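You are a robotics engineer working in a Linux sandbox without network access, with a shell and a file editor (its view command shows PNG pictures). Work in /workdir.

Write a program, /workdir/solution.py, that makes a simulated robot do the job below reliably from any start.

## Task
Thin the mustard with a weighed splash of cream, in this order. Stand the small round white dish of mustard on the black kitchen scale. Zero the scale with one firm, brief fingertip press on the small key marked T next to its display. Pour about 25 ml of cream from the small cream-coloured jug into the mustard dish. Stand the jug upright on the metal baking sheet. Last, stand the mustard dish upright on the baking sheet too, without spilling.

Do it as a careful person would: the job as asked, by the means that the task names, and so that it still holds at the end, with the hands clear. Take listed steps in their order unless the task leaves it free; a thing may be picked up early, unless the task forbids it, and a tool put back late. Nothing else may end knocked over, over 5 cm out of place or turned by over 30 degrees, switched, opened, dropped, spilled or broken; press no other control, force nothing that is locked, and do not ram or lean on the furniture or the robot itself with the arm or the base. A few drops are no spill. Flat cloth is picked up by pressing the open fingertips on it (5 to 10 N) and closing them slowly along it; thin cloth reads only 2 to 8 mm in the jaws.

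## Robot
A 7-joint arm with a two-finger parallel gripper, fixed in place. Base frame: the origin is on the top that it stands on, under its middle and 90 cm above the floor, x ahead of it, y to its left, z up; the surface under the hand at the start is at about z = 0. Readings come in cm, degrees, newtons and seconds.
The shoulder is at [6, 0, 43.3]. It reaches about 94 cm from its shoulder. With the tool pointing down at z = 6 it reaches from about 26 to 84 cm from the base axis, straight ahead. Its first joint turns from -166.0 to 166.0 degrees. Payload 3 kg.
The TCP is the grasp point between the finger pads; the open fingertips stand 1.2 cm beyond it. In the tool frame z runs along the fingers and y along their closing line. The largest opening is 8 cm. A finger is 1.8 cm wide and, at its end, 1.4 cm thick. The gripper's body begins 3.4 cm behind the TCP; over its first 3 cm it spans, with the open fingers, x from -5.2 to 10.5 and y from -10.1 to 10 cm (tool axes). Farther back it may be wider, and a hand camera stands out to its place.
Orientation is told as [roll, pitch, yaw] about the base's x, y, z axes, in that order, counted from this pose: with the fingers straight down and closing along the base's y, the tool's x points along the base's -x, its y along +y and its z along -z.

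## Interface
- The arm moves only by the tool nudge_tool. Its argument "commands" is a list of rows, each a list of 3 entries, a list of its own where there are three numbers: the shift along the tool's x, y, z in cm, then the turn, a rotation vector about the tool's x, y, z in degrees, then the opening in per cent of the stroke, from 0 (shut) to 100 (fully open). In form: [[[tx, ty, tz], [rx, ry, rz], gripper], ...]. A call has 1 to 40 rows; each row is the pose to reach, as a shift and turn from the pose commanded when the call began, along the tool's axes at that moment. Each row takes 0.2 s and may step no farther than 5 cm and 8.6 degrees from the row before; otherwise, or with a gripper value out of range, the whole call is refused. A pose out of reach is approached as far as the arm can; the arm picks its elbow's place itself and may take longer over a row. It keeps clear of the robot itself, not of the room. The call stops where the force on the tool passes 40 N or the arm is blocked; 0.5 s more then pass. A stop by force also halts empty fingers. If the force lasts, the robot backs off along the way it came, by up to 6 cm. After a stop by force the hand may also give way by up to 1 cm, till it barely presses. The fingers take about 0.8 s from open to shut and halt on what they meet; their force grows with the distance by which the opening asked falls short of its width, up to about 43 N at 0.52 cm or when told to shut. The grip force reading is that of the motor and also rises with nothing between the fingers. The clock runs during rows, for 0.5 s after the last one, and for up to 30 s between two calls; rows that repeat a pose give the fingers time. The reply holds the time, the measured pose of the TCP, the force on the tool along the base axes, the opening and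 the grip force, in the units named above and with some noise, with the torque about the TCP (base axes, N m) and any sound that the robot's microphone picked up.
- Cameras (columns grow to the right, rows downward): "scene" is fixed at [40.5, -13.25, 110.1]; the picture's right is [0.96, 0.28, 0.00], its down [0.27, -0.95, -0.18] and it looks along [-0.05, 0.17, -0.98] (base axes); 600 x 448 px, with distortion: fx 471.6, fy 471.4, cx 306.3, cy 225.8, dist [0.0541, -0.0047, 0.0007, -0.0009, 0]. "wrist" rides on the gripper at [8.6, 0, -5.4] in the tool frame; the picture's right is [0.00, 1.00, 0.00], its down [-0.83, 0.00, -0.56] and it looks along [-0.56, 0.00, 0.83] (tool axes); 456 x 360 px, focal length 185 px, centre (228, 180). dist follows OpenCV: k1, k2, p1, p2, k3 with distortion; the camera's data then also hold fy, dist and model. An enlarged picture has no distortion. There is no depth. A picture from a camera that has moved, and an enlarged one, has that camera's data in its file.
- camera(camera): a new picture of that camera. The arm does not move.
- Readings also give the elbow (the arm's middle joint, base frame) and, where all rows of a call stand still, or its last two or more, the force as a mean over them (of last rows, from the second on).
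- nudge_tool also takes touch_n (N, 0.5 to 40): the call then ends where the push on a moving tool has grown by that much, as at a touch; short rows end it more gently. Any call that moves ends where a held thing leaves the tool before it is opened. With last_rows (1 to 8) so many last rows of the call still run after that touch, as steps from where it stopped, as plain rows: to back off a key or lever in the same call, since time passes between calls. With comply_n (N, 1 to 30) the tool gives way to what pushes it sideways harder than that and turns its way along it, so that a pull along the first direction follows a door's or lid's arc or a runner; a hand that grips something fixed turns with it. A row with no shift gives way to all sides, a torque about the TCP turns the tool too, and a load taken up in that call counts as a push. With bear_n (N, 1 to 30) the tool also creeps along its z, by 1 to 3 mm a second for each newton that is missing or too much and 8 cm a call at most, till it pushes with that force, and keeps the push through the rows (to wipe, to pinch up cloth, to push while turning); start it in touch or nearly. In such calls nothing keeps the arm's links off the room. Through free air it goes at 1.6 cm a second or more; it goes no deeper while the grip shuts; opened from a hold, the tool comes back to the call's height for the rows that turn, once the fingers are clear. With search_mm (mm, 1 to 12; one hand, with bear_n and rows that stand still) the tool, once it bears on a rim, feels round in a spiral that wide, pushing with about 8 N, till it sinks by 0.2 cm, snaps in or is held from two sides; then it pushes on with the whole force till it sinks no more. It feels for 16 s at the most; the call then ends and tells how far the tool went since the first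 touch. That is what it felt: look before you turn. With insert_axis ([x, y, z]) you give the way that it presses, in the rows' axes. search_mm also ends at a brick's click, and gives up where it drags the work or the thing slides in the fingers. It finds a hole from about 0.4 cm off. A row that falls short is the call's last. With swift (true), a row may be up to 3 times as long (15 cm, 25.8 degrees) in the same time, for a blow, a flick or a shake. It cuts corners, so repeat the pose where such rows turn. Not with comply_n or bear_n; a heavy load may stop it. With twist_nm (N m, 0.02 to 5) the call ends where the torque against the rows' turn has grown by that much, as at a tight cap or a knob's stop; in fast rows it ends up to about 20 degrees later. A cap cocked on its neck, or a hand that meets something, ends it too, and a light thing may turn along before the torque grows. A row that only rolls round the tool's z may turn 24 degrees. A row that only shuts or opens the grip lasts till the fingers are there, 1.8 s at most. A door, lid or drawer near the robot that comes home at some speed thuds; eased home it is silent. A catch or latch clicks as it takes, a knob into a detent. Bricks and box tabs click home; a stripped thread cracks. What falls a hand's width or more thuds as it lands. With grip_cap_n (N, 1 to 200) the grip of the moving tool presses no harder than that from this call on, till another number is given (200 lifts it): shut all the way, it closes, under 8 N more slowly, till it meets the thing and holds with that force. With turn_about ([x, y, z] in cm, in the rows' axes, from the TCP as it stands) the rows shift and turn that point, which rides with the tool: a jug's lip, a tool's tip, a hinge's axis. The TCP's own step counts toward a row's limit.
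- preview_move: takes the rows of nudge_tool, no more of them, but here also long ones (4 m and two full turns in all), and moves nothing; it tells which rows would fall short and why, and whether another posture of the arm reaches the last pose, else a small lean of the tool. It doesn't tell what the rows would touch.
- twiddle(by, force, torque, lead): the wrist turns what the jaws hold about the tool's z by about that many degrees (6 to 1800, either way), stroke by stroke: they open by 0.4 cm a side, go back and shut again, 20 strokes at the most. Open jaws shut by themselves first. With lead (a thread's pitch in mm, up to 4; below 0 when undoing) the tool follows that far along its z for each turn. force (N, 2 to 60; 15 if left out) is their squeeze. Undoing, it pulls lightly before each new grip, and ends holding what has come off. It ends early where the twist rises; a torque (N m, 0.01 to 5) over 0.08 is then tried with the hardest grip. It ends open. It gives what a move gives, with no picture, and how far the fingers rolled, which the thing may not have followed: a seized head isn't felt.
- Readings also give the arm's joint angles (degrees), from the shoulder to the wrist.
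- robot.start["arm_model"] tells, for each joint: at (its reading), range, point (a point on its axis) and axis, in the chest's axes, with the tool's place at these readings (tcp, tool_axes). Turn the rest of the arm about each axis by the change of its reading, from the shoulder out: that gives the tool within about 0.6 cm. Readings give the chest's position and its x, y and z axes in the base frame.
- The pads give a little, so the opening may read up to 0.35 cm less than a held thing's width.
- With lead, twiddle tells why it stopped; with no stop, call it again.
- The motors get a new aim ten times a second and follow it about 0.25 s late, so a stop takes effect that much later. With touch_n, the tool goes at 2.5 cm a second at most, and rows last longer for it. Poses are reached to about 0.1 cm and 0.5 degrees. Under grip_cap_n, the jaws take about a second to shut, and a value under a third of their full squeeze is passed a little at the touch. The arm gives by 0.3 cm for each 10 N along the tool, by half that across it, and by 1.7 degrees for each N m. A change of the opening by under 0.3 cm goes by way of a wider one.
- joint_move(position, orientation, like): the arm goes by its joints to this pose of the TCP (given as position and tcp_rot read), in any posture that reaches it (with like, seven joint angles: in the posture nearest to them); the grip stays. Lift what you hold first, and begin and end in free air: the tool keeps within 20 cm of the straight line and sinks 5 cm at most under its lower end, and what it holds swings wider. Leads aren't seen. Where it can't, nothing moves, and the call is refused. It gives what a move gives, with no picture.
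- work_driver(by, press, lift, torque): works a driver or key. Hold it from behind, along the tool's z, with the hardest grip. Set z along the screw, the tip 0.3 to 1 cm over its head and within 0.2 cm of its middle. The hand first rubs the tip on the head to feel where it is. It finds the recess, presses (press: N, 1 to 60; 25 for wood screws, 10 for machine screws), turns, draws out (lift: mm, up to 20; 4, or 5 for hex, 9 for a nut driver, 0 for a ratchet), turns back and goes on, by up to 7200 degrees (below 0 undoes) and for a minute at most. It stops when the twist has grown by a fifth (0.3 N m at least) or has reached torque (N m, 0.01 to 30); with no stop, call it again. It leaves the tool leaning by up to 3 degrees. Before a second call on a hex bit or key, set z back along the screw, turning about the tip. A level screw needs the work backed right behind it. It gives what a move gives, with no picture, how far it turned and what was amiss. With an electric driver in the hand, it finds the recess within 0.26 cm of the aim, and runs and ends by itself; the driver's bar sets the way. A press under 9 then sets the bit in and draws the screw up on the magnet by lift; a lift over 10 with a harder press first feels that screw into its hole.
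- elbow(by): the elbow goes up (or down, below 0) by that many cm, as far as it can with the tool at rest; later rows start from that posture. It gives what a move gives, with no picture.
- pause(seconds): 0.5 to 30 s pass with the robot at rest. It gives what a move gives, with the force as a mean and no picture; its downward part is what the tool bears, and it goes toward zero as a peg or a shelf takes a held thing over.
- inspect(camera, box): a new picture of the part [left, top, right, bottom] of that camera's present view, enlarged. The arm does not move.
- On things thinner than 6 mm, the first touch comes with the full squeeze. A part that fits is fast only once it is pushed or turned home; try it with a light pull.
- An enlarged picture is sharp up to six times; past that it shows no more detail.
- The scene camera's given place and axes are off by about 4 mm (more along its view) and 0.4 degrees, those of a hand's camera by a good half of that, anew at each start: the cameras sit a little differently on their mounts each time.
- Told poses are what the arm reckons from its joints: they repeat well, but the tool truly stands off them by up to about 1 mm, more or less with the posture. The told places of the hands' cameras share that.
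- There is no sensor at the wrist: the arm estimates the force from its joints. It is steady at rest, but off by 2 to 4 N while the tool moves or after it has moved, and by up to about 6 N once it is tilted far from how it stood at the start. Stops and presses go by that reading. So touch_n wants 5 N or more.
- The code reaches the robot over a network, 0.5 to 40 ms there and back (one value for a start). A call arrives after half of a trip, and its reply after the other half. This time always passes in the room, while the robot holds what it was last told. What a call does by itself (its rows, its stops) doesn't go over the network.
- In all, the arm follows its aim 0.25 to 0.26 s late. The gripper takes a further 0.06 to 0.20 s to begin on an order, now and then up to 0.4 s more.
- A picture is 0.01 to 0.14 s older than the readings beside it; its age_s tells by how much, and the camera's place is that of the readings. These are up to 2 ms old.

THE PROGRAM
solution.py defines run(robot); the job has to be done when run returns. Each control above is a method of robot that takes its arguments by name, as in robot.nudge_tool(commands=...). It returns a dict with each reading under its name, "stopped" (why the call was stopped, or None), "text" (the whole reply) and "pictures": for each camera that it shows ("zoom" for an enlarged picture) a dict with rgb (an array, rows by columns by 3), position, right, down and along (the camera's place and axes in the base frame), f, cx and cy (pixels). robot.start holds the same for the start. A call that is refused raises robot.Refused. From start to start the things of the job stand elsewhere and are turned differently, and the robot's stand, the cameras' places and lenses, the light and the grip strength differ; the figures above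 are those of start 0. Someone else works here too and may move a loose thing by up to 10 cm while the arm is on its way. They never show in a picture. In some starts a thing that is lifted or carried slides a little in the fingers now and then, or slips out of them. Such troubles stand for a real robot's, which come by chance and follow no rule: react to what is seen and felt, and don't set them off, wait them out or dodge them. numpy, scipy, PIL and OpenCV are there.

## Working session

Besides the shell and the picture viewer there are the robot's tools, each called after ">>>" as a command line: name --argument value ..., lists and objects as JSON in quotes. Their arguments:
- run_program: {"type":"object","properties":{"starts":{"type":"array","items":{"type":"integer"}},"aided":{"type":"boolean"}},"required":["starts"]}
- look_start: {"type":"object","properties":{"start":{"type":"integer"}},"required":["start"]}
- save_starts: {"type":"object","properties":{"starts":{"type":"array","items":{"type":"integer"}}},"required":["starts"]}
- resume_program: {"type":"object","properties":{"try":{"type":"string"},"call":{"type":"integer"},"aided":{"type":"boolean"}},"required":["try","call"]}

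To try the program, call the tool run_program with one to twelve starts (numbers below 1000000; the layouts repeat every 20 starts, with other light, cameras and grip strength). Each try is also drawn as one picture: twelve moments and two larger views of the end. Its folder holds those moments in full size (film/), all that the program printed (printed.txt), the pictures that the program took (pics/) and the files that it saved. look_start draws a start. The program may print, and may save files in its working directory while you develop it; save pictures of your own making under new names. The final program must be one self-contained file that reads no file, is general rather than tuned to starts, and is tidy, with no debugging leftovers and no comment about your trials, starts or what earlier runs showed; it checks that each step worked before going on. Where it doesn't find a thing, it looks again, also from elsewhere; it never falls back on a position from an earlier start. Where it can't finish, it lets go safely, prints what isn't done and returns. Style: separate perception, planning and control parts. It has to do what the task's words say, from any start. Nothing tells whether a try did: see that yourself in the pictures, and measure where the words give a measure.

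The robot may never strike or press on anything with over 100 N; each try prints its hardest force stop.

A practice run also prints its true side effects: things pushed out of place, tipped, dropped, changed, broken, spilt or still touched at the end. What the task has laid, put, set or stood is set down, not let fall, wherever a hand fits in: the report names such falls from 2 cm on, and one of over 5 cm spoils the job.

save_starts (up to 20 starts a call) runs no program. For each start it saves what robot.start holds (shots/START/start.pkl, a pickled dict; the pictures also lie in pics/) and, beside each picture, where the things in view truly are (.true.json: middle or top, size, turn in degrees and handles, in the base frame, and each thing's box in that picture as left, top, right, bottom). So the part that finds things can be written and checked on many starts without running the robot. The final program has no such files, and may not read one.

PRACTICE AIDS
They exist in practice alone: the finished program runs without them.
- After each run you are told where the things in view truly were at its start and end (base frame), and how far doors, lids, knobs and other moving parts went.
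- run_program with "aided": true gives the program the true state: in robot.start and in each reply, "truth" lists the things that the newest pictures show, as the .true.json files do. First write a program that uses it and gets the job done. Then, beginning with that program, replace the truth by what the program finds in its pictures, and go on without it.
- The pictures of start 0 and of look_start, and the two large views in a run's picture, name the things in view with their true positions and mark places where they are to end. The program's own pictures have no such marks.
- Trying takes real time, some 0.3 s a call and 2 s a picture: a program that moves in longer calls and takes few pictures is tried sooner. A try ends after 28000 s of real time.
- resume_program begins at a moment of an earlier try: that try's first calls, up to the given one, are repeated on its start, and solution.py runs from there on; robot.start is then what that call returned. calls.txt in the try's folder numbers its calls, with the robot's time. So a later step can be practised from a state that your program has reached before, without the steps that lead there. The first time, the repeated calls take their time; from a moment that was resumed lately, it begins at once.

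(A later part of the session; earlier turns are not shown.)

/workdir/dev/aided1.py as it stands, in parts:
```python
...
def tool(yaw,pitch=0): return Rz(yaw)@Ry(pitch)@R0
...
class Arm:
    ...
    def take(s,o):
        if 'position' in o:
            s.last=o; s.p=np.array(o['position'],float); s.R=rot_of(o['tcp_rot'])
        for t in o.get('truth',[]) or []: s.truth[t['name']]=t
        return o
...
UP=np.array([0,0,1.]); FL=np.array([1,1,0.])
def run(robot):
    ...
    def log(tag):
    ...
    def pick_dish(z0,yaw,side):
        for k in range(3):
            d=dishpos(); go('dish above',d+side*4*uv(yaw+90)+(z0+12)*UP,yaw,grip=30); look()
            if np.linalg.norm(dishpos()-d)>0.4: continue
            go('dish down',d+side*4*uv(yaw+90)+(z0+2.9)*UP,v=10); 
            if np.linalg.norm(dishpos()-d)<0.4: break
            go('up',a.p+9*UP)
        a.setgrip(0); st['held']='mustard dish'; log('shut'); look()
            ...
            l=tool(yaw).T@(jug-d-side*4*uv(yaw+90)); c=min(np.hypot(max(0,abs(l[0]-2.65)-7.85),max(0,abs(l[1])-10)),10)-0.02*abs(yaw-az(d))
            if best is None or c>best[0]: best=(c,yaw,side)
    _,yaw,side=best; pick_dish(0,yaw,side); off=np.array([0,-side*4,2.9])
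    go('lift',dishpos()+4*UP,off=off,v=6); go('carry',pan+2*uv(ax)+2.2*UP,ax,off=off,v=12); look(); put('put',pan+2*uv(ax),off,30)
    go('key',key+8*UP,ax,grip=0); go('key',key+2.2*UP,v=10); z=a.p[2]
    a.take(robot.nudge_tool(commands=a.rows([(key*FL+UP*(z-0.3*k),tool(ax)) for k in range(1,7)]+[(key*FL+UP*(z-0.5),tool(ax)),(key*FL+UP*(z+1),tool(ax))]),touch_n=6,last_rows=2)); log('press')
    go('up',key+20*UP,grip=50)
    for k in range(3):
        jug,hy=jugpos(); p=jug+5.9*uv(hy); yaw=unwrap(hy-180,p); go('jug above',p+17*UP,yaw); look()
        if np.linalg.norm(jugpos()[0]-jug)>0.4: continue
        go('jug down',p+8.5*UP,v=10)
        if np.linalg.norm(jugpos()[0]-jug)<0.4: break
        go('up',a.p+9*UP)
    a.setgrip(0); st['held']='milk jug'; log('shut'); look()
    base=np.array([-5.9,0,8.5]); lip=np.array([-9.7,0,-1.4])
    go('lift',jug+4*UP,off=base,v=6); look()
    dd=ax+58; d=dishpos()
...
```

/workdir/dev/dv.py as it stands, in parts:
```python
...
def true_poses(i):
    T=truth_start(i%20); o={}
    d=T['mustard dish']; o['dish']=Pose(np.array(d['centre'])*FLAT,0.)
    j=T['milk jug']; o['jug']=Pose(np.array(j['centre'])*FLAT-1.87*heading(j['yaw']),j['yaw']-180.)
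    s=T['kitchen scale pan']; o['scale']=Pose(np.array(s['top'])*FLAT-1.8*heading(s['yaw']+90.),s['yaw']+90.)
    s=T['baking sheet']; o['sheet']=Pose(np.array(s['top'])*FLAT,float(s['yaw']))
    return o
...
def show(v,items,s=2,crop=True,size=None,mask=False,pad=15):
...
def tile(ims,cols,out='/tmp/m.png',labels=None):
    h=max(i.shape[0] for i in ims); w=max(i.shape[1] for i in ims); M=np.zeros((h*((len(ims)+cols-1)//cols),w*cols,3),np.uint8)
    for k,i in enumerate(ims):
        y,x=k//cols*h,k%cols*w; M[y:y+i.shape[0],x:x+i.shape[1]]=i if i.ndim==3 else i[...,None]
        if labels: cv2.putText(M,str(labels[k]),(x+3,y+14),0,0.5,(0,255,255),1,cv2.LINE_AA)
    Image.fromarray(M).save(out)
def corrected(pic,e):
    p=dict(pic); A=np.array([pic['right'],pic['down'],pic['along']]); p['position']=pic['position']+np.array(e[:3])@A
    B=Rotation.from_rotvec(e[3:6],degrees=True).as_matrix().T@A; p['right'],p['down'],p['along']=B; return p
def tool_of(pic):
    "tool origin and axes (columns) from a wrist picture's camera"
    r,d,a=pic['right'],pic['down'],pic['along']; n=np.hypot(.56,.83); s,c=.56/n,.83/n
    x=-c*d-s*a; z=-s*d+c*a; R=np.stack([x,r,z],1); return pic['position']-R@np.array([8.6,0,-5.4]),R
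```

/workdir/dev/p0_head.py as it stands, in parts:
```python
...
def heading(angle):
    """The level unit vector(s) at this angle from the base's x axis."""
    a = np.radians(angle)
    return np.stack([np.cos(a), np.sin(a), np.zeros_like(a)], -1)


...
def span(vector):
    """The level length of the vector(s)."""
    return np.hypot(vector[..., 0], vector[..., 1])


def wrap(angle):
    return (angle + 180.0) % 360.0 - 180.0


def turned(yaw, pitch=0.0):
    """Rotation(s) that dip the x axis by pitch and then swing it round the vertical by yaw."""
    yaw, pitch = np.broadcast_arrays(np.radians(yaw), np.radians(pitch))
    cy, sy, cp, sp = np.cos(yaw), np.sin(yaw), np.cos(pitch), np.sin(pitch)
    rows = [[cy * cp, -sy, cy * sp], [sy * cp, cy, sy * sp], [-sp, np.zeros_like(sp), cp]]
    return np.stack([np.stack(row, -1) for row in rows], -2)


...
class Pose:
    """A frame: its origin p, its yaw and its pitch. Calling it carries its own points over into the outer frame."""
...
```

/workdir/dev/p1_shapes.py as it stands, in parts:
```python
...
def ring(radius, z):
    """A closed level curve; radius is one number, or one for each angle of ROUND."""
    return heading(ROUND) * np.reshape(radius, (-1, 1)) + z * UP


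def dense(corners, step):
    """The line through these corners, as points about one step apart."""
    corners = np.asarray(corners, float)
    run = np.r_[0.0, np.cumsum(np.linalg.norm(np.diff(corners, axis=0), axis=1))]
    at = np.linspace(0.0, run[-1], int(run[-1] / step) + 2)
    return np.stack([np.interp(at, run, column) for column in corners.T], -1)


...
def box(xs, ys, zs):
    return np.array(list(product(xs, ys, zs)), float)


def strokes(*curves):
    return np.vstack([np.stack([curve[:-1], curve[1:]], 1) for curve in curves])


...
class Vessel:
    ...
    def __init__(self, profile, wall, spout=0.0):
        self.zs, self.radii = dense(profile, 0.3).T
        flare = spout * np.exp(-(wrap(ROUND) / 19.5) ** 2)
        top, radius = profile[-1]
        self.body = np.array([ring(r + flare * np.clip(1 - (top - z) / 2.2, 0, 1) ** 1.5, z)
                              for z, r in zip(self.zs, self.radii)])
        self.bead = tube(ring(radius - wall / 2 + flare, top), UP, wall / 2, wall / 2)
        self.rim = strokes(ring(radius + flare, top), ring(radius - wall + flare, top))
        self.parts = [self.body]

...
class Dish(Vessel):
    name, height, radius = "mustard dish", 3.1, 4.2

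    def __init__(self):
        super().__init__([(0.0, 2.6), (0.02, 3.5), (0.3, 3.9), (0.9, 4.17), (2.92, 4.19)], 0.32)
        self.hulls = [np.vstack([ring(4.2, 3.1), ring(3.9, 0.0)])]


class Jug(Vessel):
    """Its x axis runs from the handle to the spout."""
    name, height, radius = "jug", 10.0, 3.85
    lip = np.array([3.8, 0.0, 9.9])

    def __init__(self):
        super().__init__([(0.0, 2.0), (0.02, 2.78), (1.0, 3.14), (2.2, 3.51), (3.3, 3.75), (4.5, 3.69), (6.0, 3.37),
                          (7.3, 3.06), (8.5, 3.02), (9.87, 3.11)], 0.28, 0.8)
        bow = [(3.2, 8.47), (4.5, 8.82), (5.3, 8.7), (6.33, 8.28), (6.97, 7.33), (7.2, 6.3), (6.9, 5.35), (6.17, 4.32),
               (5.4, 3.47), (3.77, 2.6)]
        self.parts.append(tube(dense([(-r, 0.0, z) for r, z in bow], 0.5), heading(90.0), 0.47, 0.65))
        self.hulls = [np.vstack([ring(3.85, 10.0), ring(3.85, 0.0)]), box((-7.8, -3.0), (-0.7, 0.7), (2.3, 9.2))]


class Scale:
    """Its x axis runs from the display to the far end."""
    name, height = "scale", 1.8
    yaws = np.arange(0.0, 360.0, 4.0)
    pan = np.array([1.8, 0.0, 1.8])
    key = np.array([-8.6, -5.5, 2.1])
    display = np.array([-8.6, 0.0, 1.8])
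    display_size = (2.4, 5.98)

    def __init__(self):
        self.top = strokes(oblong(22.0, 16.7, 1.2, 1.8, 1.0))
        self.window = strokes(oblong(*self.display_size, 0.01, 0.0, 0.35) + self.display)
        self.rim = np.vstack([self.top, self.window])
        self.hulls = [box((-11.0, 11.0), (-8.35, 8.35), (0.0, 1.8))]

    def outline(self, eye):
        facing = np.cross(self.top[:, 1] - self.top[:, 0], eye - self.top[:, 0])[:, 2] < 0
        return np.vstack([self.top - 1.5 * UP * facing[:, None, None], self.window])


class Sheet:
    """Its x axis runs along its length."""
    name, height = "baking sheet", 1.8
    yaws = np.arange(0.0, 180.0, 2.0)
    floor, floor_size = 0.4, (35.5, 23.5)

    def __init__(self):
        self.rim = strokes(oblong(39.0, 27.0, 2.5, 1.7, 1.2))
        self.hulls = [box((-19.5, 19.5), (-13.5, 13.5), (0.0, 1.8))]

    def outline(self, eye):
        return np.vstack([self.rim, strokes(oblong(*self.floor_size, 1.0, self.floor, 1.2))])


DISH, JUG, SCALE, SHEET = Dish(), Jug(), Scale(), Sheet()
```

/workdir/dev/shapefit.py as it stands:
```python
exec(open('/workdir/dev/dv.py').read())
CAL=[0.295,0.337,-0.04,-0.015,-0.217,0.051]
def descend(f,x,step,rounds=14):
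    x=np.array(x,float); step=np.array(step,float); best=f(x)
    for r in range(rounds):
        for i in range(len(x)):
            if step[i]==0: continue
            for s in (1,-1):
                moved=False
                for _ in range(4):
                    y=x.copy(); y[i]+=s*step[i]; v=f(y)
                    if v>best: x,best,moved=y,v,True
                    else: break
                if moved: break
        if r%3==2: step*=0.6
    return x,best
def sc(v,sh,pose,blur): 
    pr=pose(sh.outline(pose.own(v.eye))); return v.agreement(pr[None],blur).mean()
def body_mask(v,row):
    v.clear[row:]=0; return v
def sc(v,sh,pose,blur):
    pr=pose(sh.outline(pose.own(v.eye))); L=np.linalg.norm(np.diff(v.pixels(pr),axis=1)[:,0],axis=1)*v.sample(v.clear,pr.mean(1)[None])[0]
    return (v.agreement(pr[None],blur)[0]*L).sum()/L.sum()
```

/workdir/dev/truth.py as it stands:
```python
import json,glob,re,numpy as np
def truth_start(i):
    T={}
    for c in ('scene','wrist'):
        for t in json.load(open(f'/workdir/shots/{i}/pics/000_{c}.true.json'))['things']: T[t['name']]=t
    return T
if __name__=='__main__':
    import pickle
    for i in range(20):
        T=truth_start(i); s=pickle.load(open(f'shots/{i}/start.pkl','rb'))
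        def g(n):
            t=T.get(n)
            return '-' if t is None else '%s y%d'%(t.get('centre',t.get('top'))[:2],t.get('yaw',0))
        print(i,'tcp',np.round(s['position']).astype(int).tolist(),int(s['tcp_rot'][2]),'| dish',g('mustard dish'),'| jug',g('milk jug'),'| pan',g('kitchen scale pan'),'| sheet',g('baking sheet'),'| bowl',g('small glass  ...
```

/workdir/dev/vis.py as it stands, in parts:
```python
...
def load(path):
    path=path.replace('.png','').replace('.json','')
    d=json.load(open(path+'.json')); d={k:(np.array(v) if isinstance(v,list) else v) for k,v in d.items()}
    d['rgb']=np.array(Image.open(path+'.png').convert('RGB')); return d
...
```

```bash
cd /workdir; python3 - <<'E'
s=open('dev/p1_shapes.py').read()
s=s.replace('''DISH, JUG, SCALE, SHEET = Dish(), Jug(), Scale(), Sheet()
''','''class Hand:
    """The gripper at some opening. Its origin is the TCP; x points away from the camera and z up the fingers."""
    camera = np.array([-8.6, 0.0, 5.4])
    camera_lean = 34.0
    body = ((-10.5, 5.2), (-10.1, 10.1), (3.4, 6.4))
    tip = 1.2

    def __init__(self, opening):
        pad = box((-0.88, 0.88), (0.0, 1.4), (-1.07, 0.54))
        shank = np.vstack([box((-1.05, 1.05), (0.67, 1.4), (0.45,)), box((-1.05, 1.05), (1.68, 2.47), (2.06,))])
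        root = box((-1.05, 1.05), (1.15, 2.47), (2.06, 3.45))
        lines = [[(-0.88, 0.0, -1.07), (-0.88, 1.4, -1.07), (-0.88, 1.4, 0.39)], [(-0.88, 0.89, -1.07), (-0.88, 0.89, 0.39)],
                 [(-1.05, 1.4, 0.54), (-1.05, 2.47, 2.06), (-1.05, 2.45, 3.0)], [(-1.05, 0.67, 0.54), (-1.05, 1.68, 2.07)],
                 [(0.88, 0.0, 0.35), (0.88, 0.83, 0.35), (1.05, 1.62, 1.83)]]

        def both(parts):
            return [(part + [0.0, opening / 2, 0.0]) * [1, side, 1] for part in parts for side in (1, -1)]

        self.hulls = both([pad, shank, root]) + [box((-2.0, 3.0), (-10.0, 10.0), (3.45, 6.0))]
        self.edges = strokes(*both([dense(line, 0.12) for line in lines]), dense([(-2.0, -2.0, 3.45), (-2.0, 2.0, 3.45)], 0.12))

    def outline(self, eye):
        return self.edges


DISH, JUG, SCALE, SHEET = Dish(), Jug(), Scale(), Sheet()
''')
s=s.replace("self.rim = strokes(ring(radius + flare, top), ring(radius - wall + flare, top))","self.rim = strokes(ring(radius, top), ring(radius - wall, top))")
open('dev/p1_shapes.py','w').write(s)
E
cat > dev/p2_perception.py <<'E'


# ---------------------------------------------------------------------------------------------------------------------
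# Perception. Things are found by laying their outlines over the edges in a picture of the wrist camera.
# ---------------------------------------------------------------------------------------------------------------------

def edge_field(rgb):
    """For each pixel, how clear an edge is (0 to about 1) and twice the angle of its normal, as two channels."""
    shade = cv2.GaussianBlur(np.log(rgb + 25.0), (0, 0), 0.7)
    slope = (cv2.Sobel(shade, -1, 1, 0) + 1j * cv2.Sobel(shade, -1, 0, 1)) / 8
    square = (slope ** 2).mean(2)
    strength = np.abs(square).astype(np.float32)
    field = square / (0.5 * strength + cv2.GaussianBlur(strength, (0, 0), 2.0) + 0.018 ** 2)
    return np.dstack([field.real, field.imag]).astype(np.float32)


def edge_along(run):
    """What edge_field holds on a clear edge that runs along these vectors."""
    x, y = run[..., 0], run[..., 1]
    return np.stack([y * y - x * x, -2 * x * y], -1) / np.maximum(x * x + y * y, 1e-12)[..., None]


class View:
    """A picture with its camera. Hulls (convex clouds of points) that stand in the way are masked out."""

    def __init__(self, picture, eye_shift=0.0, hulls=()):
        self.rgb = np.asarray(picture["rgb"], np.float32)
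        self.eye = np.asarray(picture["position"], float) + eye_shift
        self.axes = np.array([picture["right"], picture["down"], picture["along"]], float)
        self.f, self.centre = picture["f"], np.array([picture["cx"], picture["cy"]])
        clear = np.ones(self.rgb.shape[:2], np.float32)
        for hull in hulls:
            cv2.fillConvexPoly(clear, cv2.convexHull(np.round(self.pixels(hull)).astype(np.int32)), 0.0)
        self.clear = cv2.erode(clear, np.ones((5, 5), np.uint8), borderValue=0)
        self.fields = {}

    def pixels(self, points):
        seen = (np.asarray(points) - self.eye) @ self.axes.T
        return seen[..., :2] / np.maximum(seen[..., 2:], 0.05) * self.f + self.centre

    def sample(self, image, points):
        """The image's values at a row or a grid of points; zero outside the picture."""
        values = cv2.remap(image, np.atleast_3d(self.pixels(points).T).T.astype(np.float32), None, cv2.INTER_LINEAR)
        return values.reshape(np.shape(points)[:-1] + image.shape[2:])

    def field(self, blur):
        if not self.fields:
            self.fields[0] = edge_field(self.rgb) * self.clear[..., None]
        if blur not in self.fields:
            self.fields[blur] = cv2.GaussianBlur(self.fields[0], (0, 0), blur)
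        return self.fields[blur]

    def traced(self, shape, pose, count=160):
        """Strokes spread evenly over what the picture shows of an outline, and what share of the outline that is."""
        pairs = shape.outline(pose.own(self.eye))
        lengths = np.linalg.norm(np.diff(self.pixels(pose(pairs)), axis=1)[:, 0], axis=1)
        seen = self.sample(self.clear, pose(pairs.mean(1))) > 0.5
        run = np.cumsum(lengths * seen)
        true_lengths = np.linalg.norm(pairs[:, 1] - pairs[:, 0], axis=1)
        return pairs[np.searchsorted(run, (np.arange(count) + 0.5) / count * run[-1])], true_lengths @ seen / true_lengths.sum()

    def agreement(self, pairs, blur=0):
        """For sets of strokes (sets x strokes x 2 x 3): how well each set lies on edges that run its way."""
        ends = self.pixels(pairs)
        field = cv2.remap(self.field(blur), ends.mean(-2).astype(np.float32), None, cv2.INTER_LINEAR)
        return (field * edge_along(ends[..., 1, :] - ends[..., 0, :])).sum(-1).mean(-1)


@dataclass
class Match:
    pose: Pose
    score: float
    share: float


def fit(view, shape, start, spread, about=np.zeros(3), rounds=9, crowd=300):
    """Move an outline onto the picture's edges by drawing ever narrower crowds of poses round the best ones.

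    spread: how far off start may be, as a shift along its x, y, z and a yaw and a pitch about its point about.
    """
    random = np.random.default_rng(0)
    spread = np.asarray(spread, float)

    def moved(steps):
        axes = turned(start.yaw + steps[..., 3], start.pitch + steps[..., 4])
        return start(about + steps[..., :3]) - axes @ about, axes

    def pose_at(step):
        return Pose(moved(step)[0], start.yaw + step[3], start.pitch + step[4])

    middle, scatter = np.zeros(5), np.eye(5)
    for _ in range(rounds):
        pairs, _ = view.traced(shape, pose_at(middle * spread))
        draws = random.multivariate_normal(middle, scatter, crowd)
        origins, axes = moved(draws * spread)
        placed = (pairs.reshape(-1, 3) @ axes.transpose(0, 2, 1) + origins[:, None]).reshape(crowd, -1, 2, 3)
        wander = np.median(view.pixels(placed[:, ::8, 0]).std(0).max(-1))
        blur = max(b for b in (0, 1, 2, 4) if b <= wander / 2)
        best = draws[np.argsort(-view.agreement(placed, blur))[:crowd // 15]]
        middle, scatter = best.mean(0), 1.3 * np.cov(best.T) + 0.06 * scatter
    pose = pose_at(middle * spread)
    pairs, share = view.traced(shape, pose)
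    return Match(pose, float(view.agreement(pose(pairs)[None])[0]), share)


def rough_poses(view, shape, around, reach, count):
    """The likeliest poses of a thing's rim within reach of a point on what it stands on."""
    cell = 0.25 if len(shape.yaws) == 1 else 0.4
    half = int(span(shape.rim).max() / cell) + 1
    ticks = np.arange(-int(reach / cell) - half, int(reach / cell) + half + 1) * cell
    ground = around + np.dstack([*np.meshgrid(ticks, ticks), np.zeros((len(ticks),) * 2)])
    level = ground + shape.rim[..., 2].mean() * UP
    clear = cv2.erode(view.sample(view.clear, level), np.ones((3, 3), np.uint8))
    field = cv2.GaussianBlur(edge_field(view.sample(view.rgb, level)) * clear[..., None], (0, 0), 0.8)
    scores = []
    for yaw in shape.yaws:
        pairs = Pose(np.zeros(3), yaw)(shape.rim)
        column, row = np.round(pairs.mean(1)[:, :2] / cell).astype(int).T + half
        kernel = np.zeros((2 * half + 1, 2 * half + 1, 2), np.float32)
        np.add.at(kernel, (row, column), edge_along(pairs[:, 1] - pairs[:, 0]))
        scores.append(sum(cv2.filter2D(field[..., k], -1, kernel[..., k], borderType=cv2.BORDER_CONSTANT) for k in (0, 1)))
    score, yaw = np.max(scores, 0), np.take(shape.yaws, np.argmax(scores, 0))
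    peaks = (score == cv2.dilate(score, np.ones((9, 9), np.uint8))) & (score > 0) & (span(ground - around) < reach)
    order = np.argsort(-score[peaks])[:count]
    return [Pose(p, float(y)) for p, y in zip(ground[peaks][order], yaw[peaks][order])]


def matches(view, shape, around, reach, count=4):
    found = []
    for pose in rough_poses(view, shape, around, reach, count):
        turns = [Pose(pose.p, pose.yaw + turn) for turn in shape.turns]
        pose = max(turns, key=lambda p: view.agreement(p(view.traced(shape, p)[0])[None], 1)[0])
        found.append(fit(view, shape, pose, (0.3, 0.3, 0.0, shape.yaw_doubt, 0.0), rounds=6, crowd=120))
    return sorted(found, key=lambda match: -match.score)


def camera_offset(picture, tool, opening):
    """How far the camera sits off its told place, in the tool's frame, from where the picture shows the fingers."""
    match = fit(View(picture), Hand(opening), tool, (0.3, 0.3, 0.3, 0.0, 0.0))
    return -tool.own(match.pose.p), match.score
E
python3 - <<'E'
s=open('/workdir/dev/p1_shapes.py').read()
s=s.replace('''    name, height, radius = "mustard dish", 3.1, 4.2
''','''    name, height, radius = "mustard dish", 3.1, 4.2
    turns, yaw_doubt = [0.0], 0.0
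''').replace('''    lip = np.array''','''    turns, yaw_doubt = np.arange(0.0, 360.0, 8.0), 5.0
    lip = np.array''').replace('''    yaws = np.arange(0.0, 360.0, 4.0)
''','''    yaws, turns, yaw_doubt = np.arange(0.0, 360.0, 4.0), [0.0], 1.5
''').replace('''    yaws = np.arange(0.0, 180.0, 2.0)
''','''    yaws, turns, yaw_doubt = np.arange(0.0, 180.0, 2.0), [0.0], 1.0
''')
open('/workdir/dev/p1_shapes.py','w').write(s)
E
cat >> dev/dv.py <<'E'
def tool_pose(pic):
    p,R=tool_of(pic); x=-R[:,0]; y=R[:,1]; yaw=np.degrees(np.arctan2(-y[0],y[1])); return Pose(p,yaw,np.degrees(np.arctan2(-x[2],x@heading(yaw))))
def wview(f,off,w,extra=()):
    pic=load(f); t=tool_pose(pic); return View(pic,t.axes@off,[t(h) for h in Hand(w).hulls]+list(extra)),t
RUNS={int(d.split('start')[1]):d for d in glob.glob('/workdir/runs/008_start*')}
E
cat > /tmp/t.py <<'E'
exec(open('/workdir/dev/dv.py').read())
import pickle
OFF={}; ims=[]
for i,d in sorted(RUNS.items()):
    out=[]
    for f,w in (('000_wrist',7.99),('002_wrist',7.99),('005_wrist',2.38)):
        pic=load(d+'/pics/'+f); t=tool_pose(pic); t0=time.time(); o,s=camera_offset(pic,t,w); out.append('%s %.2f'%(np.round(o,2),s))
        if f[:3]=='002': OFF[i]=o
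    print(i,' | '.join(out),round(time.time()-t0,2))
pickle.dump(OFF,open('/workdir/dev/off.pkl','wb'))
for i,d in sorted(RUNS.items()):
    v,t=wview(d+'/pics/002_wrist',OFF[i],7.99); T=true_poses(i); out=[]
    for n,sh in (('dish',DISH),('jug',JUG),('scale',SCALE),('sheet',SHEET)):
        t0=time.time(); M=matches(v,sh,np.array([38.,10,0]),55); m=M[0]
        out.append('%s %s %d s%.2f/%.2f sh%.1f %.1fs'%(n,np.round((m.pose.p-T[n].p)[:2],1),wrap(m.pose.yaw-T[n].yaw),m.score,M[1].score,m.share,time.time()-t0))
    print(i,' | '.join(out))
E
python3 /tmp/t.py
```

```text
0 [0.22 0.22 0.24] 0.74 | [0.22 0.22 0.25] 0.90 | [0.3  0.22 0.21] 0.80 0.14
2 [ 0.03 -0.11  0.18] 0.84 | [ 0.03 -0.11  0.18] 0.84 | [ 0.16 -0.13  0.12] 0.70 0.2
4 [ 0.2   0.02 -0.17] 0.77 | [ 0.2   0.03 -0.15] 0.84 | [ 0.29  0.03 -0.2 ] 0.76 0.2
6 [ 0.02  0.11 -0.1 ] 0.75 | [ 0.03  0.1  -0.15] 0.81 | [ 0.09  0.09 -0.12] 0.80 0.18
8 [ 0.26 -0.05 -0.04] 0.72 | [ 0.26 -0.05 -0.06] 0.80 | [ 0.35 -0.08 -0.11] 0.75 0.14
9 [-0.03 -0.07 -0.15] 0.80 | [-0.02 -0.06 -0.16] 0.87 | [ 0.09 -0.07 -0.21] 0.70 0.14
10 [ 0.14 -0.11 -0.24] 0.71 | [ 0.14 -0.1  -0.26] 0.74 | [ 0.18 -0.09 -0.28] 0.70 0.14
11 [ 0.18 -0.21 -0.21] 0.79 | [ 0.19 -0.2  -0.22] 0.93 | [ 0.26 -0.22 -0.25] 0.79 0.16
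12 [ 0.19  0.05 -0.24] 0.73 | [ 0.19  0.06 -0.24] 0.88 | [ 0.3   0.08 -0.29] 0.72 0.13
13 [ 0.05 -0.17 -0.26] 0.71 | [ 0.07 -0.17 -0.31] 0.77 | [ 0.15 -0.19 -0.28] 0.71 0.14Traceback (most recent call last):
  File "/tmp/t.py", line 7, in <module>
    pic=load(d+'/pics/'+f); t=tool_pose(pic); t0=time.time(); o,s=camera_offset(pic,t,w); out.append('%s %.2f'%(np.round(o,2),s))
  File "/workdir/dev/vis.py", line 5, in load
    d=json.load(open(path+'.json')); d={k:(np.array(v) if isinstance(v,list) else v) for k,v in d.items()}
                ~~~~^^^^^^^^^^^^^^
FileNotFoundError: [Errno 2] No such file or directory: '/workdir/runs/008_start14/pics/005_wrist.json'
```

```bash
cd /workdir; cat > /tmp/t.py <<'E'
exec(open('/workdir/dev/dv.py').read())
import pickle
OFF={}; ims=[]
for i,d in sorted(RUNS.items()):
    pic=load(d+'/pics/002_wrist'); t=tool_pose(pic); OFF[i],s=camera_offset(pic,t,7.99)
pickle.dump(OFF,open('/workdir/dev/off.pkl','wb'))
for i,d in sorted(RUNS.items()):
    v,t=wview(d+'/pics/002_wrist',OFF[i],7.99); T=true_poses(i); out=[]
    for n,sh in (('dish',DISH),('jug',JUG),('scale',SCALE),('sheet',SHEET)):
        t0=time.time(); M=matches(v,sh,np.array([38.,10,0]),55); m=M[0]
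        out.append('%s %s %d s%.2f/%.2f sh%.1f'%(n,np.round((m.pose.p-T[n].p)[:2],1),wrap(m.pose.yaw-T[n].yaw),m.score,M[1].score,m.share))
    print(i,' | '.join(out),round(time.time()-t0,1))
O=[]
for i in range(20):
    s=pickle.load(open(f'shots/{i}/start.pkl','rb')); pic=s['pictures']['wrist']; pic={k:np.array(v) for k,v in pic.items()}
    R=Rotation.from_euler('xyz',s['tcp_rot'],degrees=True).as_matrix(); t=Pose(np.array(s['position']),s['tcp_rot'][2],s['tcp_rot'][1])
    o,sc=camera_offset(pic,t,s['gripper_width']); O.append(o)
    if i<3: print(R.T@(pic['position']-t.p),R.T@pic['along'],o,sc)
print(np.mean(O,0),np.std(O,0))
E
python3 /tmp/t.py
```

```text
0 dish [ 0.  -0.5] 0 s0.63/0.54 sh1.0 | jug [-0.3 -0.2] -2 s0.73/0.41 sh1.0 | scale [-0.3 -0.2] 0 s0.83/0.33 sh1.0 | sheet [-0.4  0.1] 0 s0.70/0.47 sh0.9 1.4
2 dish [-0.1 -0.4] 0 s0.72/0.46 sh1.0 | jug [-0.2 -0. ] 0 s0.68/0.39 sh1.0 | scale [-0.3 -0.1] 0 s0.87/0.32 sh1.0 | sheet [-0.5  0. ] 0 s0.65/0.45 sh0.9 1.4Traceback (most recent call last):
  File "/tmp/t.py", line 8, in <module>
    v,t=wview(d+'/pics/002_wrist',OFF[i],7.99); T=true_poses(i); out=[]
                                                  ~~~~~~~~~~^^^
  File "<string>", line 12, in true_poses
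KeyError: 'top'
```

```bash
cd /workdir; python3 - <<'E'
import sys; sys.path.insert(0,'dev')
from truth import *
for i in range(20):
    T=truth_start(i)
    for n in ('kitchen scale pan','baking sheet'):
        if 'top' not in T[n]: print(i,T[n])
E
sed -i "s/np.array(s\['top'\])/np.array(s.get('top',s.get('centre')))/g" dev/dv.py; python3 /tmp/t.py
```

```text
4 {'name': 'baking sheet', 'centre': [48.5, -9.5, 0.9], 'size': [39.0, 27.0, 1.8], 'yaw': 0.0, 'tilt': 0, 'foot_top_z': [0.0, 1.8], 'box': [180, 0, 354, 192]}
5 {'name': 'baking sheet', 'centre': [48.5, -9.5, 0.9], 'size': [39.0, 27.0, 1.8], 'yaw': 0.0, 'tilt': 0, 'foot_top_z': [0.0, 1.8], 'box': [117, 0, 292, 185]}
6 {'name': 'baking sheet', 'centre': [27.6, -41.0, 0.9], 'size': [39.0, 27.0, 1.8], 'yaw': -45.0, 'tilt': 0, 'foot_top_z': [0.0, 1.8], 'box': [0, 0, 217, 144]}
7 {'name': 'baking sheet', 'centre': [30.1, -47.7, 0.9], 'size': [39.0, 27.0, 1.8], 'yaw': -47.0, 'tilt': 0, 'foot_top_z': [0.0, 1.8], 'box': [0, 0, 251, 185]}
9 {'name': 'baking sheet', 'centre': [53.2, -9.2, 0.9], 'size': [39.0, 27.0, 1.8], 'yaw': -177.0, 'tilt': 0, 'foot_top_z': [0.0, 1.8], 'box': [149, 19, 306, 205]}
10 {'name': 'baking sheet', 'centre': [48.5, -14.5, 0.9], 'size': [39.0, 27.0, 1.8], 'yaw': 0.0, 'tilt': 0, 'foot_top_z': [0.0, 1.8], 'box': [108, 0, 333, 186]}
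11 {'name': 'baking sheet', 'centre': [48.5, -4.5, 0.9], 'size': [39.0, 27.0, 1.8], 'yaw': 0.0, 'tilt': 0, 'foot_top_z': [0.0, 1.8], 'box': [168, 0, 337, 183]}
14 {'name': 'baking sheet', 'centre': [55.2, 13.4, 0.9], 'size': [39.0, 27.0, 1.8], 'yaw': 45.0, 'tilt': 0, 'foot_top_z': [0.0, 1.8], 'box': [163, 20, 356, 218]}
15 {'name': 'baking sheet', 'centre': [48.5, -9.5, 0.9], 'size': [39.0, 27.0, 1.8], 'yaw': 0.0, 'tilt': 0, 'foot_top_z': [0.0, 1.8], 'box': [0, 0, 166, 181]}
18 {'name': 'baking sheet', 'centre': [48.5, -4.5, 0.9], 'size': [39.0, 27.0, 1.8], 'yaw': 0.0, 'tilt': 0, 'foot_top_z': [0.0, 1.8], 'box': [0, 0, 153, 194]}
19 {'name': 'baking sheet', 'centre': [48.5, -9.5, 0.9], 'size': [39.0, 27.0, 1.8], 'yaw': 0.0, 'tilt': 0, 'foot_top_z': [0.0, 1.8], 'box': [0, 0, 183, 213]}
0 dish [ 0.  -0.5] 0 s0.63/0.54 sh1.0 | jug [-0.3 -0.2] -2 s0.73/0.41 sh1.0 | scale [-0.3 -0.2] 0 s0.83/0.33 sh1.0 | sheet [-0.4  0.1] 0 s0.70/0.47 sh0.9 1.4
2 dish [-0.1 -0.4] 0 s0.72/0.46 sh1.0 | jug [-0.2 -0. ] 0 s0.68/0.39 sh1.0 | scale [-0.3 -0.1] 0 s0.87/0.32 sh1.0 | sheet [-0.5  0. ] 0 s0.65/0.45 sh0.9 1.7
4 dish [-0.4  0.2] 0 s0.68/0.46 sh1.0 | jug [-0.3  0.4] -1 s0.70/0.34 sh1.0 | scale [-0.2  0.1] 0 s0.80/0.34 sh1.0 | sheet [-0.3  0.4] 0 s0.66/0.46 sh0.9 1.8
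6 dish [-0.4 -0.3] 0 s0.73/0.60 sh1.0 | jug [-0.4 -0.1] -1 s0.68/0.32 sh1.0 | scale [-0.6  0.2] 0 s0.78/0.48 sh1.0 | sheet [30.4 22.4] 90 s0.43/0.42 sh0.8 1.8
8 dish [-0.3  0.2] 0 s0.66/0.50 sh0.8 | jug [-0.1 -0.1] -2 s0.62/0.42 sh1.0 | scale [-0.1 -0.2] 0 s0.78/0.57 sh1.0 | sheet [-0.3 -0.1] 0 s0.74/0.44 sh0.9 1.7
9 dish [ 0.2 -0.2] 0 s0.67/0.43 sh1.0 | jug [-0.4 -0.3] 1 s0.62/0.37 sh1.0 | scale [-0.1 -0.1] 0 s0.80/0.45 sh1.0 | sheet [-0.1  0.1] -179 s0.81/0.49 sh0.9 1.4
10 dish [ 0.6 -0.1] 0 s0.67/0.60 sh1.0 | jug [-0.2 -0. ] -2 s0.66/0.36 sh1.0 | scale [-0.1  0. ] 0 s0.80/0.42 sh1.0 | sheet [-0.1  0.5] 0 s0.71/0.50 sh0.9 1.5
11 dish [ 0.1 -0.4] 0 s0.70/0.53 sh0.7 | jug [ 0.  -0.1] 0 s0.73/0.33 sh1.0 | scale [-0.1 -0.3] 0 s0.90/0.44 sh1.0 | sheet [-0.2 -0.2] 0 s0.73/0.49 sh0.9 1.6
12 dish [-0.7 -0.1] 0 s0.65/0.51 sh1.0 | jug [-0.4 -0.3] -1 s0.65/0.36 sh1.0 | scale [-0.3 -0.3] 0 s0.80/0.32 sh1.0 | sheet [-0.4 -0.1] 0 s0.71/0.46 sh0.9 1.5
13 dish [-0.3 -0. ] 0 s0.76/0.41 sh0.6 | jug [-0. -0.] 0 s0.68/0.38 sh1.0 | scale [-0.5  0.4] 0 s0.80/0.54 sh1.0 | sheet [-0.2  0.6] -179 s0.73/0.52 sh0.7 1.5
14 dish [ 0.1 -0.4] 0 s0.66/0.44 sh1.0 | jug [ 0.  -0.3] 0 s0.63/0.33 sh1.0 | scale [-0.1 -0.5] 0 s0.73/0.47 sh0.9 | sheet [0.3 0.2] 0 s0.73/0.58 sh1.0 1.3
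15 dish [-0.4 -0.8] 0 s0.59/0.51 sh0.8 | jug [-0.2 -0.3] 0 s0.64/0.40 sh1.0 | scale [-0.2 -0.4] 0 s0.80/0.35 sh1.0 | sheet [-0.3 -0.2] 0 s0.71/0.50 sh0.9 1.4
[-8.56955578e+00  5.55651754e-03  5.44506960e+00] [ 5.62348136e-01 -4.77965966e-04 -8.26821871e-01] [0.17407443 0.20850057 0.1719052 ] 0.749291912891482
[-8.55996951 -0.02494     5.49      ] [ 0.5634042  -0.00191668 -0.8262    ] [-0.16145117 -0.03174994 -0.06716365] 0.7892886373965857
[-8.58  0.04  5.46] [ 5.622e-01 -6.000e-04 -8.270e-01] [-0.02088411 -0.15328993  0.09897818] 0.8302454618332366
[ 0.05639168 -0.02602886 -0.15056916] [0.11874332 0.1232008  0.14270083]
```

```bash
cd /workdir; sed -i 's/n=np.hypot(.56,.83); s,c=.56\/n,.83\/n/s,c=np.sin(np.radians(34.25)),np.cos(np.radians(34.25))/; s/np.array(\[8.6,0,-5.4\]),R/np.array([8.57,0,-5.46]),R/' dev/dv.py; cat > /tmp/t.py <<'E'
exec(open('/workdir/dev/dv.py').read())
import pickle
N=[]
for i in range(20):
    s=pickle.load(open(f'shots/{i}/start.pkl','rb')); pic={k:np.array(v) for k,v in s['pictures']['wrist'].items()}
    R=Rotation.from_euler('xyz',s['tcp_rot'],degrees=True).as_matrix(); N.append(np.r_[R.T@(pic['position']-s['position']),R.T@pic['along']])
print(np.mean(N,0),np.std(N,0))
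for dy in (0,0.06,0.12,0.18):
    O=[];D=[];S=[]
    for i in range(20):
        pic=load(f'shots/{i}/pics/000_wrist'); o,sc=camera_offset(pic,tool_pose(pic),7.99+2*dy); O.append(o); S.append(sc)
        if i in RUNS and i!=14:
            pic=load(RUNS[i]+'/pics/005_wrist'); o2,sc=camera_offset(pic,tool_pose(pic),2.38+2*dy); D.append(o2-o)
    print(dy,np.round(np.mean(O,0),3),np.round(np.std(O,0),2),'closed-open',np.round(np.mean(D,0),3),np.round(np.mean(S),3))
E
python3 /tmp/t.py
```

```text
[-8.57098393e+00  2.81497401e-03  5.46725575e+00  5.62283097e-01
 -2.62605473e-04 -8.26956023e-01] [0.0192217  0.02308771 0.01427032 0.00075752 0.00113745 0.00052534]
0 [ 0.059 -0.024 -0.149] [0.12 0.12 0.14] closed-open [ 0.084  0.    -0.039] 0.761
0.06 [-0.012 -0.024 -0.127] [0.12 0.12 0.15] closed-open [ 0.043  0.001 -0.026] 0.752
0.12 [-0.084 -0.024 -0.105] [0.12 0.12 0.15] closed-open [-0.002  0.003 -0.012] 0.729
0.18 [-0.154 -0.023 -0.084] [0.12 0.12 0.15] closed-open [-0.054  0.003  0.005] 0.697
```

```bash
cd /workdir; cat > /tmp/t.py <<'E'
exec(open('/workdir/dev/shapefit.py').read())
P=[]
for i in range(20):
    pic=load(f'shots/{i}/pics/000_wrist'); t=tool_pose(pic); o,_=camera_offset(pic,t,7.99+0.2); P.append([pic,t,o,7.99])
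    if i in RUNS and i!=14:
        for f,w in (('002',7.99),('005',2.38)):
            pic=load(RUNS[i]+f'/pics/{f}_wrist'); P.append([pic,tool_pose(pic),o,w])
mean=np.mean([p[2] for p in P if True],0); mean=np.array([-0.06,0,-0.11])
V=[(View(pic,t.axes@(o-mean)),t,w) for pic,t,o,w in P]
X=[-.88,-.88,-.88,-.88,-.88,-1.05,-1.05,-1.05,-1.05,-1.05,.88,.88,1.05]
x0=np.array([(0.0,-1.07),(1.4,-1.07),(1.4,.39),(.89,-1.07),(.89,.39),(1.4,.54),(2.47,2.06),(2.45,3.0),(.67,.54),(1.68,2.07),(0,.35),(.83,.35),(1.62,1.83)])+[0.1,0.1]
def edges(x,w):
    Q=np.c_[X,x[:-1].reshape(-1,2)]+[0,w/2,0]; L=[Q[0:3],Q[3:5],Q[5:8],Q[8:10],Q[10:13]]
    return strokes(*[dense(l,0.12)*[1,s,1] for l in L for s in (1,-1)],dense([(-2,-2,x[-1]),(-2,2,x[-1])],0.12))
def f(x):
    E={w:edges(x,w) for w in (7.99,2.38)}
    return np.mean([v.agreement(t(E[w])[None],0)[0] for v,t,w in V])-0.05*np.sum((x[:-1]-x0.ravel())**2)
x,b=descend(f,np.r_[x0.ravel(),3.55],np.full(27,0.03),9); print(b,np.round(x,2).tolist())
E
python3 /tmp/t.py
```

```text
0.8264577639495891 [0.08, -0.97, 1.44, -1.01, 1.46, 0.47, 0.94, -0.95, 0.95, 0.49, 1.48, 0.66, 2.52, 2.21, 2.54, 3.11, 0.79, 0.77, 1.76, 2.23, 0.11, 0.51, 0.78, 0.53, 1.62, 1.92, 3.58]
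```

```bash
cd /workdir; python3 - <<'E'
s=open('dev/p1_shapes.py').read()
a=s.index('class Hand:'); b=s.index('        def both')
s=s[:a]+'''class Hand:
    """The gripper at some opening. Its origin is the TCP; x points away from the camera and z up the fingers."""
    camera = np.array([-8.57, 0.0, 5.47])
    camera_lean = 34.2
    tip = 1.2

    def __init__(self, opening):
        pad = box((-0.88, 0.88), (0.05, 1.46), (-1.0, 0.66))
        shank = np.vstack([box((-1.05, 1.05), (0.76, 1.48), (0.6,)), box((-1.05, 1.05), (1.74, 2.53), (2.2,))])
        root = box((-1.05, 1.05), (1.2, 2.54), (2.2, 3.6))
        lines = [[(-0.88, 0.08, -0.98), (-0.88, 1.45, -0.98), (-0.88, 1.45, 0.48)],
                 [(-0.88, 0.94, -0.98), (-0.88, 0.94, 0.48)],
                 [(-1.05, 1.48, 0.66), (-1.05, 2.53, 2.21), (-1.05, 2.53, 3.1)],
                 [(-1.05, 0.79, 0.77), (-1.05, 1.76, 2.23)],
                 [(0.88, 0.1, 0.52), (0.88, 0.78, 0.52), (1.05, 1.62, 1.92)]]

'''+s[b:]
s=s.replace("(3.45, 6.0))]","(3.58, 6.0))]").replace("""        self.edges = strokes(*both([dense(line, 0.12) for line in lines]), dense([(-2.0, -2.0, 3.45), (-2.0, 2.0, 3.45)], 0.12))
""","""        palm = dense([(-2.0, -2.0, 3.58), (-2.0, 2.0, 3.58)], 0.12)
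        self.edges = strokes(palm, *both([dense(line, 0.12) for line in lines]))
""")
open('dev/p1_shapes.py','w').write(s)
E
cat >> dev/dv.py <<'E'
def run_events(d):
    "for each wrist picture of a logged run: (file, last log line before it)"
    calls={int(l.split()[0]):float(l.split()[1]) for l in open(d+'/calls.txt') if l[0].isdigit()}
    lines=[l for l in open(d+'/log.txt')]; out=[]; 
    cams=[(n,t) for n,t in calls.items() if [l for l in open(d+'/calls.txt') if l.startswith('%d '%n)][0].split()[3] in('camera','inspect')]
    fs=sorted(glob.glob(d+'/pics/*.json')); fs=[f for f in fs if '/000_' not in f]
    assert len(fs)==len(cams),(len(fs),len(cams))
    for f,(n,t) in zip(fs,cams):
        l=[l for l in lines if float(l[:5])<=t+0.06][-1]; out.append((f[:-5],l))
    return out
E
cat > /tmp/t.py <<'E'
exec(open('/workdir/dev/dv.py').read())
import pickle
OFF={}
for i,d in sorted(RUNS.items()):
    pic=load(d+'/pics/002_wrist'); t=tool_pose(pic); OFF[i],s=camera_offset(pic,t,7.99)
pickle.dump(OFF,open('/workdir/dev/off.pkl','wb'))
ims=[];labs=[]
for i,d in sorted(RUNS.items()):
    T=true_poses(i); out=[]; seen=set()
    for f,l in run_events(d):
        tag=l[6:l.index('[')].strip(); w=float(re.search(r' w (\S+)',l)[1])
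        if 'wrist' in f and tag in('dish above','jug above') and tag not in seen:
            seen.add(tag); n=tag.split()[0]; sh={'dish':DISH,'jug':JUG}[n]
            v,t=wview(f,OFF[i],w); t0=time.time(); M=matches(v,sh,T[n].p,14); m=M[0]
            out.append('%s %s %d s%.2f/%.2f sh%.1f %.1fs'%(n,np.round(Pose(m.pose.p*0,t.yaw).own(m.pose.p-T[n].p)[:2],2),wrap(m.pose.yaw-T[n].yaw),m.score,M[1].score,m.share,time.time()-t0))
    print(i,' | '.join(out))
# in hand
for i in (0,2,4,8,14,13,10):
    d=RUNS[i]; prev=None
    for f,l in run_events(d):
        m=re.search(r'inhand \[([^\]]*)\] tilt (\d+)',l); tag=l[6:l.index('[')].strip(); w=float(re.search(r' w (\S+)',l)[1])
        if not m or 'wrist' not in f or w<1 or tag[:7] in('pour 63','pour 64','pour 65','pour 66'): continue
        v,t=wview(f,OFF[i],w)
        if tag=='shut': prev=(np.array([5.8,0,-8.45]),0.)
        st=Pose(t(prev[0]),t.yaw,t.pitch+prev[1]); t0=time.time()
        M=fit(v,JUG,st,(0.35,0.08,0.35,0.5,8),about=st.own(t.p)); prev=(t.own(M.pose.p),M.pose.pitch-t.pitch)
        c=t.own(M.pose(np.array([-1.87,0,5.])))*[-1,1,-1]; tr=np.array(m[1].split(),float)
        print(i,tag,'err',np.round(c-tr,1),'tilt est %.1f true %s'%(M.pose.pitch,m[2]),'s%.2f sh%.2f %.2fs'%(M.score,M.share,time.time()-t0))
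        if i in(2,8): ims.append(show(v,[(JUG,M.pose)],size=400,mask=True)); labs.append(f'{i} {tag}')
tile(ims,8,labels=labs)
E
python3 /tmp/t.py
```

```text
0 dish [-0.19  0.02] 0 s0.84/0.24 sh1.0 0.2s | jug [-0.09 -0.06] 0 s0.82/0.23 sh1.0 0.5s
2 dish [-0.05  0.07] 0 s0.78/0.27 sh1.0 0.2s | jug [-0.03 -0.04] 0 s0.82/0.16 sh1.0 0.6s
4 dish [0.06 0.07] 0 s0.71/0.22 sh1.0 0.2s | jug [-0.06  0.04] 0 s0.78/0.20 sh1.0 0.6s
6 dish [-0.05 -0.06] 0 s0.77/0.21 sh1.0 0.2s | jug [ 5.26 -6.53] 63 s0.19/0.16 sh0.6 0.5s
8 dish [0.02 0.03] 0 s0.69/0.36 sh1.0 0.2s | jug [-0.03 -0.04] 0 s0.71/0.22 sh1.0 0.6s
9 dish [-0.03 -0.12] 0 s0.67/0.33 sh1.0 0.2s | jug [0.08 0.02] 163 s0.58/0.22 sh1.0 0.5s
10 dish [-0.02  0.16] 0 s0.65/0.34 sh1.0 0.2s | jug [-0.02  0.01] 143 s0.53/0.23 sh1.0 0.5s
11 dish [-0.07 -0.02] 0 s0.78/0.16 sh1.0 0.2s | jug [ 0.02 -0.02] 148 s0.61/0.18 sh1.0 0.6s
12 dish [-0.09 -0.06] 0 s0.77/0.26 sh1.0 0.2s | jug [ 0.03 -0.08] 0 s0.77/0.24 sh1.0 0.5s
13 dish [0.04 0.01] 0 s0.74/0.23 sh1.0 0.2s | jug [ 0.05 -0.12] 0 s0.81/0.26 sh1.0 0.5s
14 dish [-0.09 -0.2 ] 0 s0.78/0.19 sh1.0 0.2s | jug [ 0.08 -0.13] 0 s0.78/0.15 sh1.0 0.6s
15 dish [-0.06 -0.14] 0 s0.72/0.18 sh1.0 0.2s | jug [-0.01 -0.08] -144 s0.53/0.18 sh1.0 0.4s
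0 shut err [ 0.1 -0.   0. ] tilt est 0.2 true 0 s0.62 sh0.40 0.15s
0 lift err [ 0.1 -0.  -0.1] tilt est 0.4 true 0 s0.61 sh0.39 0.17s
0 carry err [-0.   0.1 -0.1] tilt est 0.4 true 0 s0.51 sh0.40 0.18s
0 pour 62.0 err [ 0.3  0.1 -0.4] tilt est 62.4 true 62 s0.57 sh0.36 0.20s
0 pour 67.0 err [ 0.3 -0.  -0.5] tilt est 67.6 true 67 s0.57 sh0.35 0.20s
0 back err [ 0.3 -0.  -0.5] tilt est 0.9 true 1 s0.60 sh0.35 0.20s
0 carry err [ 0.3  0.1 -0.5] tilt est -0.1 true 0 s0.54 sh0.35 0.20s
2 shut err [ 0.2 -0.  -0.2] tilt est 0.7 true 0 s0.49 sh0.41 0.20s
2 lift err [ 0.2 -0.  -0.4] tilt est -0.4 true 1 s0.45 sh0.42 0.20s
2 carry err [ 0.3  0.  -0.2] tilt est 7.0 true 9 s0.58 sh0.48 0.19s
2 pour 62.0 err [-0.1 -0.  -0.2] tilt est 84.6 true 81 s0.55 sh0.69 0.19s
2 pour 67.0 err [-0.   0.1 -0.2] tilt est 89.7 true 86 s0.57 sh0.71 0.20s
2 back err [-0.1  0.1 -0.2] tilt est 22.7 true 19 s0.61 sh0.70 0.15s
2 carry err [-0.9 -0.1 -0.7] tilt est 23.8 true 35 s0.45 sh0.68 0.19s
4 shut err [ 0.1 -0.  -0. ] tilt est 0.4 true 0 s0.60 sh0.41 0.20s
4 lift err [ 0.1  0.1 -0.1] tilt est 0.5 true 1 s0.61 sh0.40 0.19s
4 carry err [ 0.  -0.  -0.1] tilt est 0.1 true 1 s0.53 sh0.40 0.19s
4 pour 62.0 err [ 0.1  0.  -0.1] tilt est 65.2 true 65 s0.46 sh0.45 0.20s
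4 pour 67.0 err [ 0.  0. -0.] tilt est 70.1 true 70 s0.51 sh0.45 0.20s
4 back err [ 0.1 -0.  -0.1] tilt est 3.2 true 3 s0.55 sh0.43 0.20s
4 carry err [ 0. -0. -0.] tilt est 2.8 true 3 s0.47 sh0.44 0.19s
8 shut err [ 0.1 -0.  -0.2] tilt est -0.1 true 0 s0.54 sh0.41 0.20s
8 lift err [ 0.1 -0.  -0.2] tilt est 0.4 true 0 s0.54 sh0.41 0.19s
8 carry err [ 0.2 -0.  -0.2] tilt est 7.9 true 9 s0.56 sh0.53 0.15s
8 pour 62.0 err [ 0.2 -0.  -0.1] tilt est 73.2 true 73 s0.51 sh0.67 0.15s
8 pour 67.0 err [ 0.   0.  -0.3] tilt est 80.0 true 78 s0.49 sh0.66 0.17s
8 back err [ 0.2  0.  -0.2] tilt est 11.2 true 11 s0.61 sh0.66 0.19s
8 carry err [ 0.1 -0.1 -0.1] tilt est 10.7 true 11 s0.55 sh0.66 0.18s
14 shut err [-0.  -0.1 -0. ] tilt est -0.1 true 0 s0.63 sh0.40 0.16s
14 lift err [-0.  -0.  -0.1] tilt est -0.3 true 0 s0.61 sh0.40 0.14s
14 carry err [ 0.5 -0.1 -0.4] tilt est 4.1 true 4 s0.61 sh0.42 0.14s
14 pour 62.0 err [ 0.1 -0.1  0.1] tilt est 66.4 true 66 s0.51 sh0.43 0.20s
14 pour 67.0 err [ 0.1 -0.1  0. ] tilt est 71.2 true 71 s0.50 sh0.44 0.20s
14 back err [ 0.3 -0.  -0.2] tilt est 5.8 true 5 s0.61 sh0.45 0.21s
14 carry err [ 0.2 -0.2 -0.2] tilt est 9.4 true 10 s0.54 sh0.62 0.20s
13 shut err [ 0.1 -0.  -0.1] tilt est -0.3 true 0 s0.49 sh0.41 0.22s
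13 lift err [ 0.1 -0.1 -0. ] tilt est -0.5 true 0 s0.49 sh0.41 0.20s
13 carry err [ 0.3 -0.1 -0.4] tilt est -0.0 true 0 s0.57 sh0.42 0.20s
13 pour 62.0 err [ 0.   0.  -0.1] tilt est 62.0 true 62 s0.51 sh0.41 0.22s
13 pour 67.0 err [ 0. -0.  0.] tilt est 67.5 true 67 s0.49 sh0.42 0.23s
13 back err [ 0.1 -0.1 -0.1] tilt est 0.3 true 0 s0.54 sh0.43 0.21s
13 carry err [-0.  -0.  -0.1] tilt est 0.3 true 0 s0.53 sh0.41 0.21s
10 shut err [ 0.1 -0.  -0.2] tilt est 0.0 true 0 s0.61 sh0.42 0.21s
10 lift err [ 0.2 -0.  -0.2] tilt est 0.8 true 1 s0.55 sh0.42 0.22s
10 carry err [ 0.2  0.  -0.4] tilt est 0.9 true 0 s0.50 sh0.43 0.21s
10 pour 62.0 err [ 0.  -0.1 -0.1] tilt est 63.5 true 62 s0.44 sh0.43 0.21s
10 pour 67.0 err [ 0.   0.  -0.1] tilt est 67.7 true 67 s0.40 sh0.42 0.16s
10 back err [ 0.2 -0.1 -0.3] tilt est 0.3 true 0 s0.45 sh0.43 0.14s
10 carry err [ 0.1 -0.  -0.2] tilt est 0.0 true 1 s0.48 sh0.42 0.14s
```

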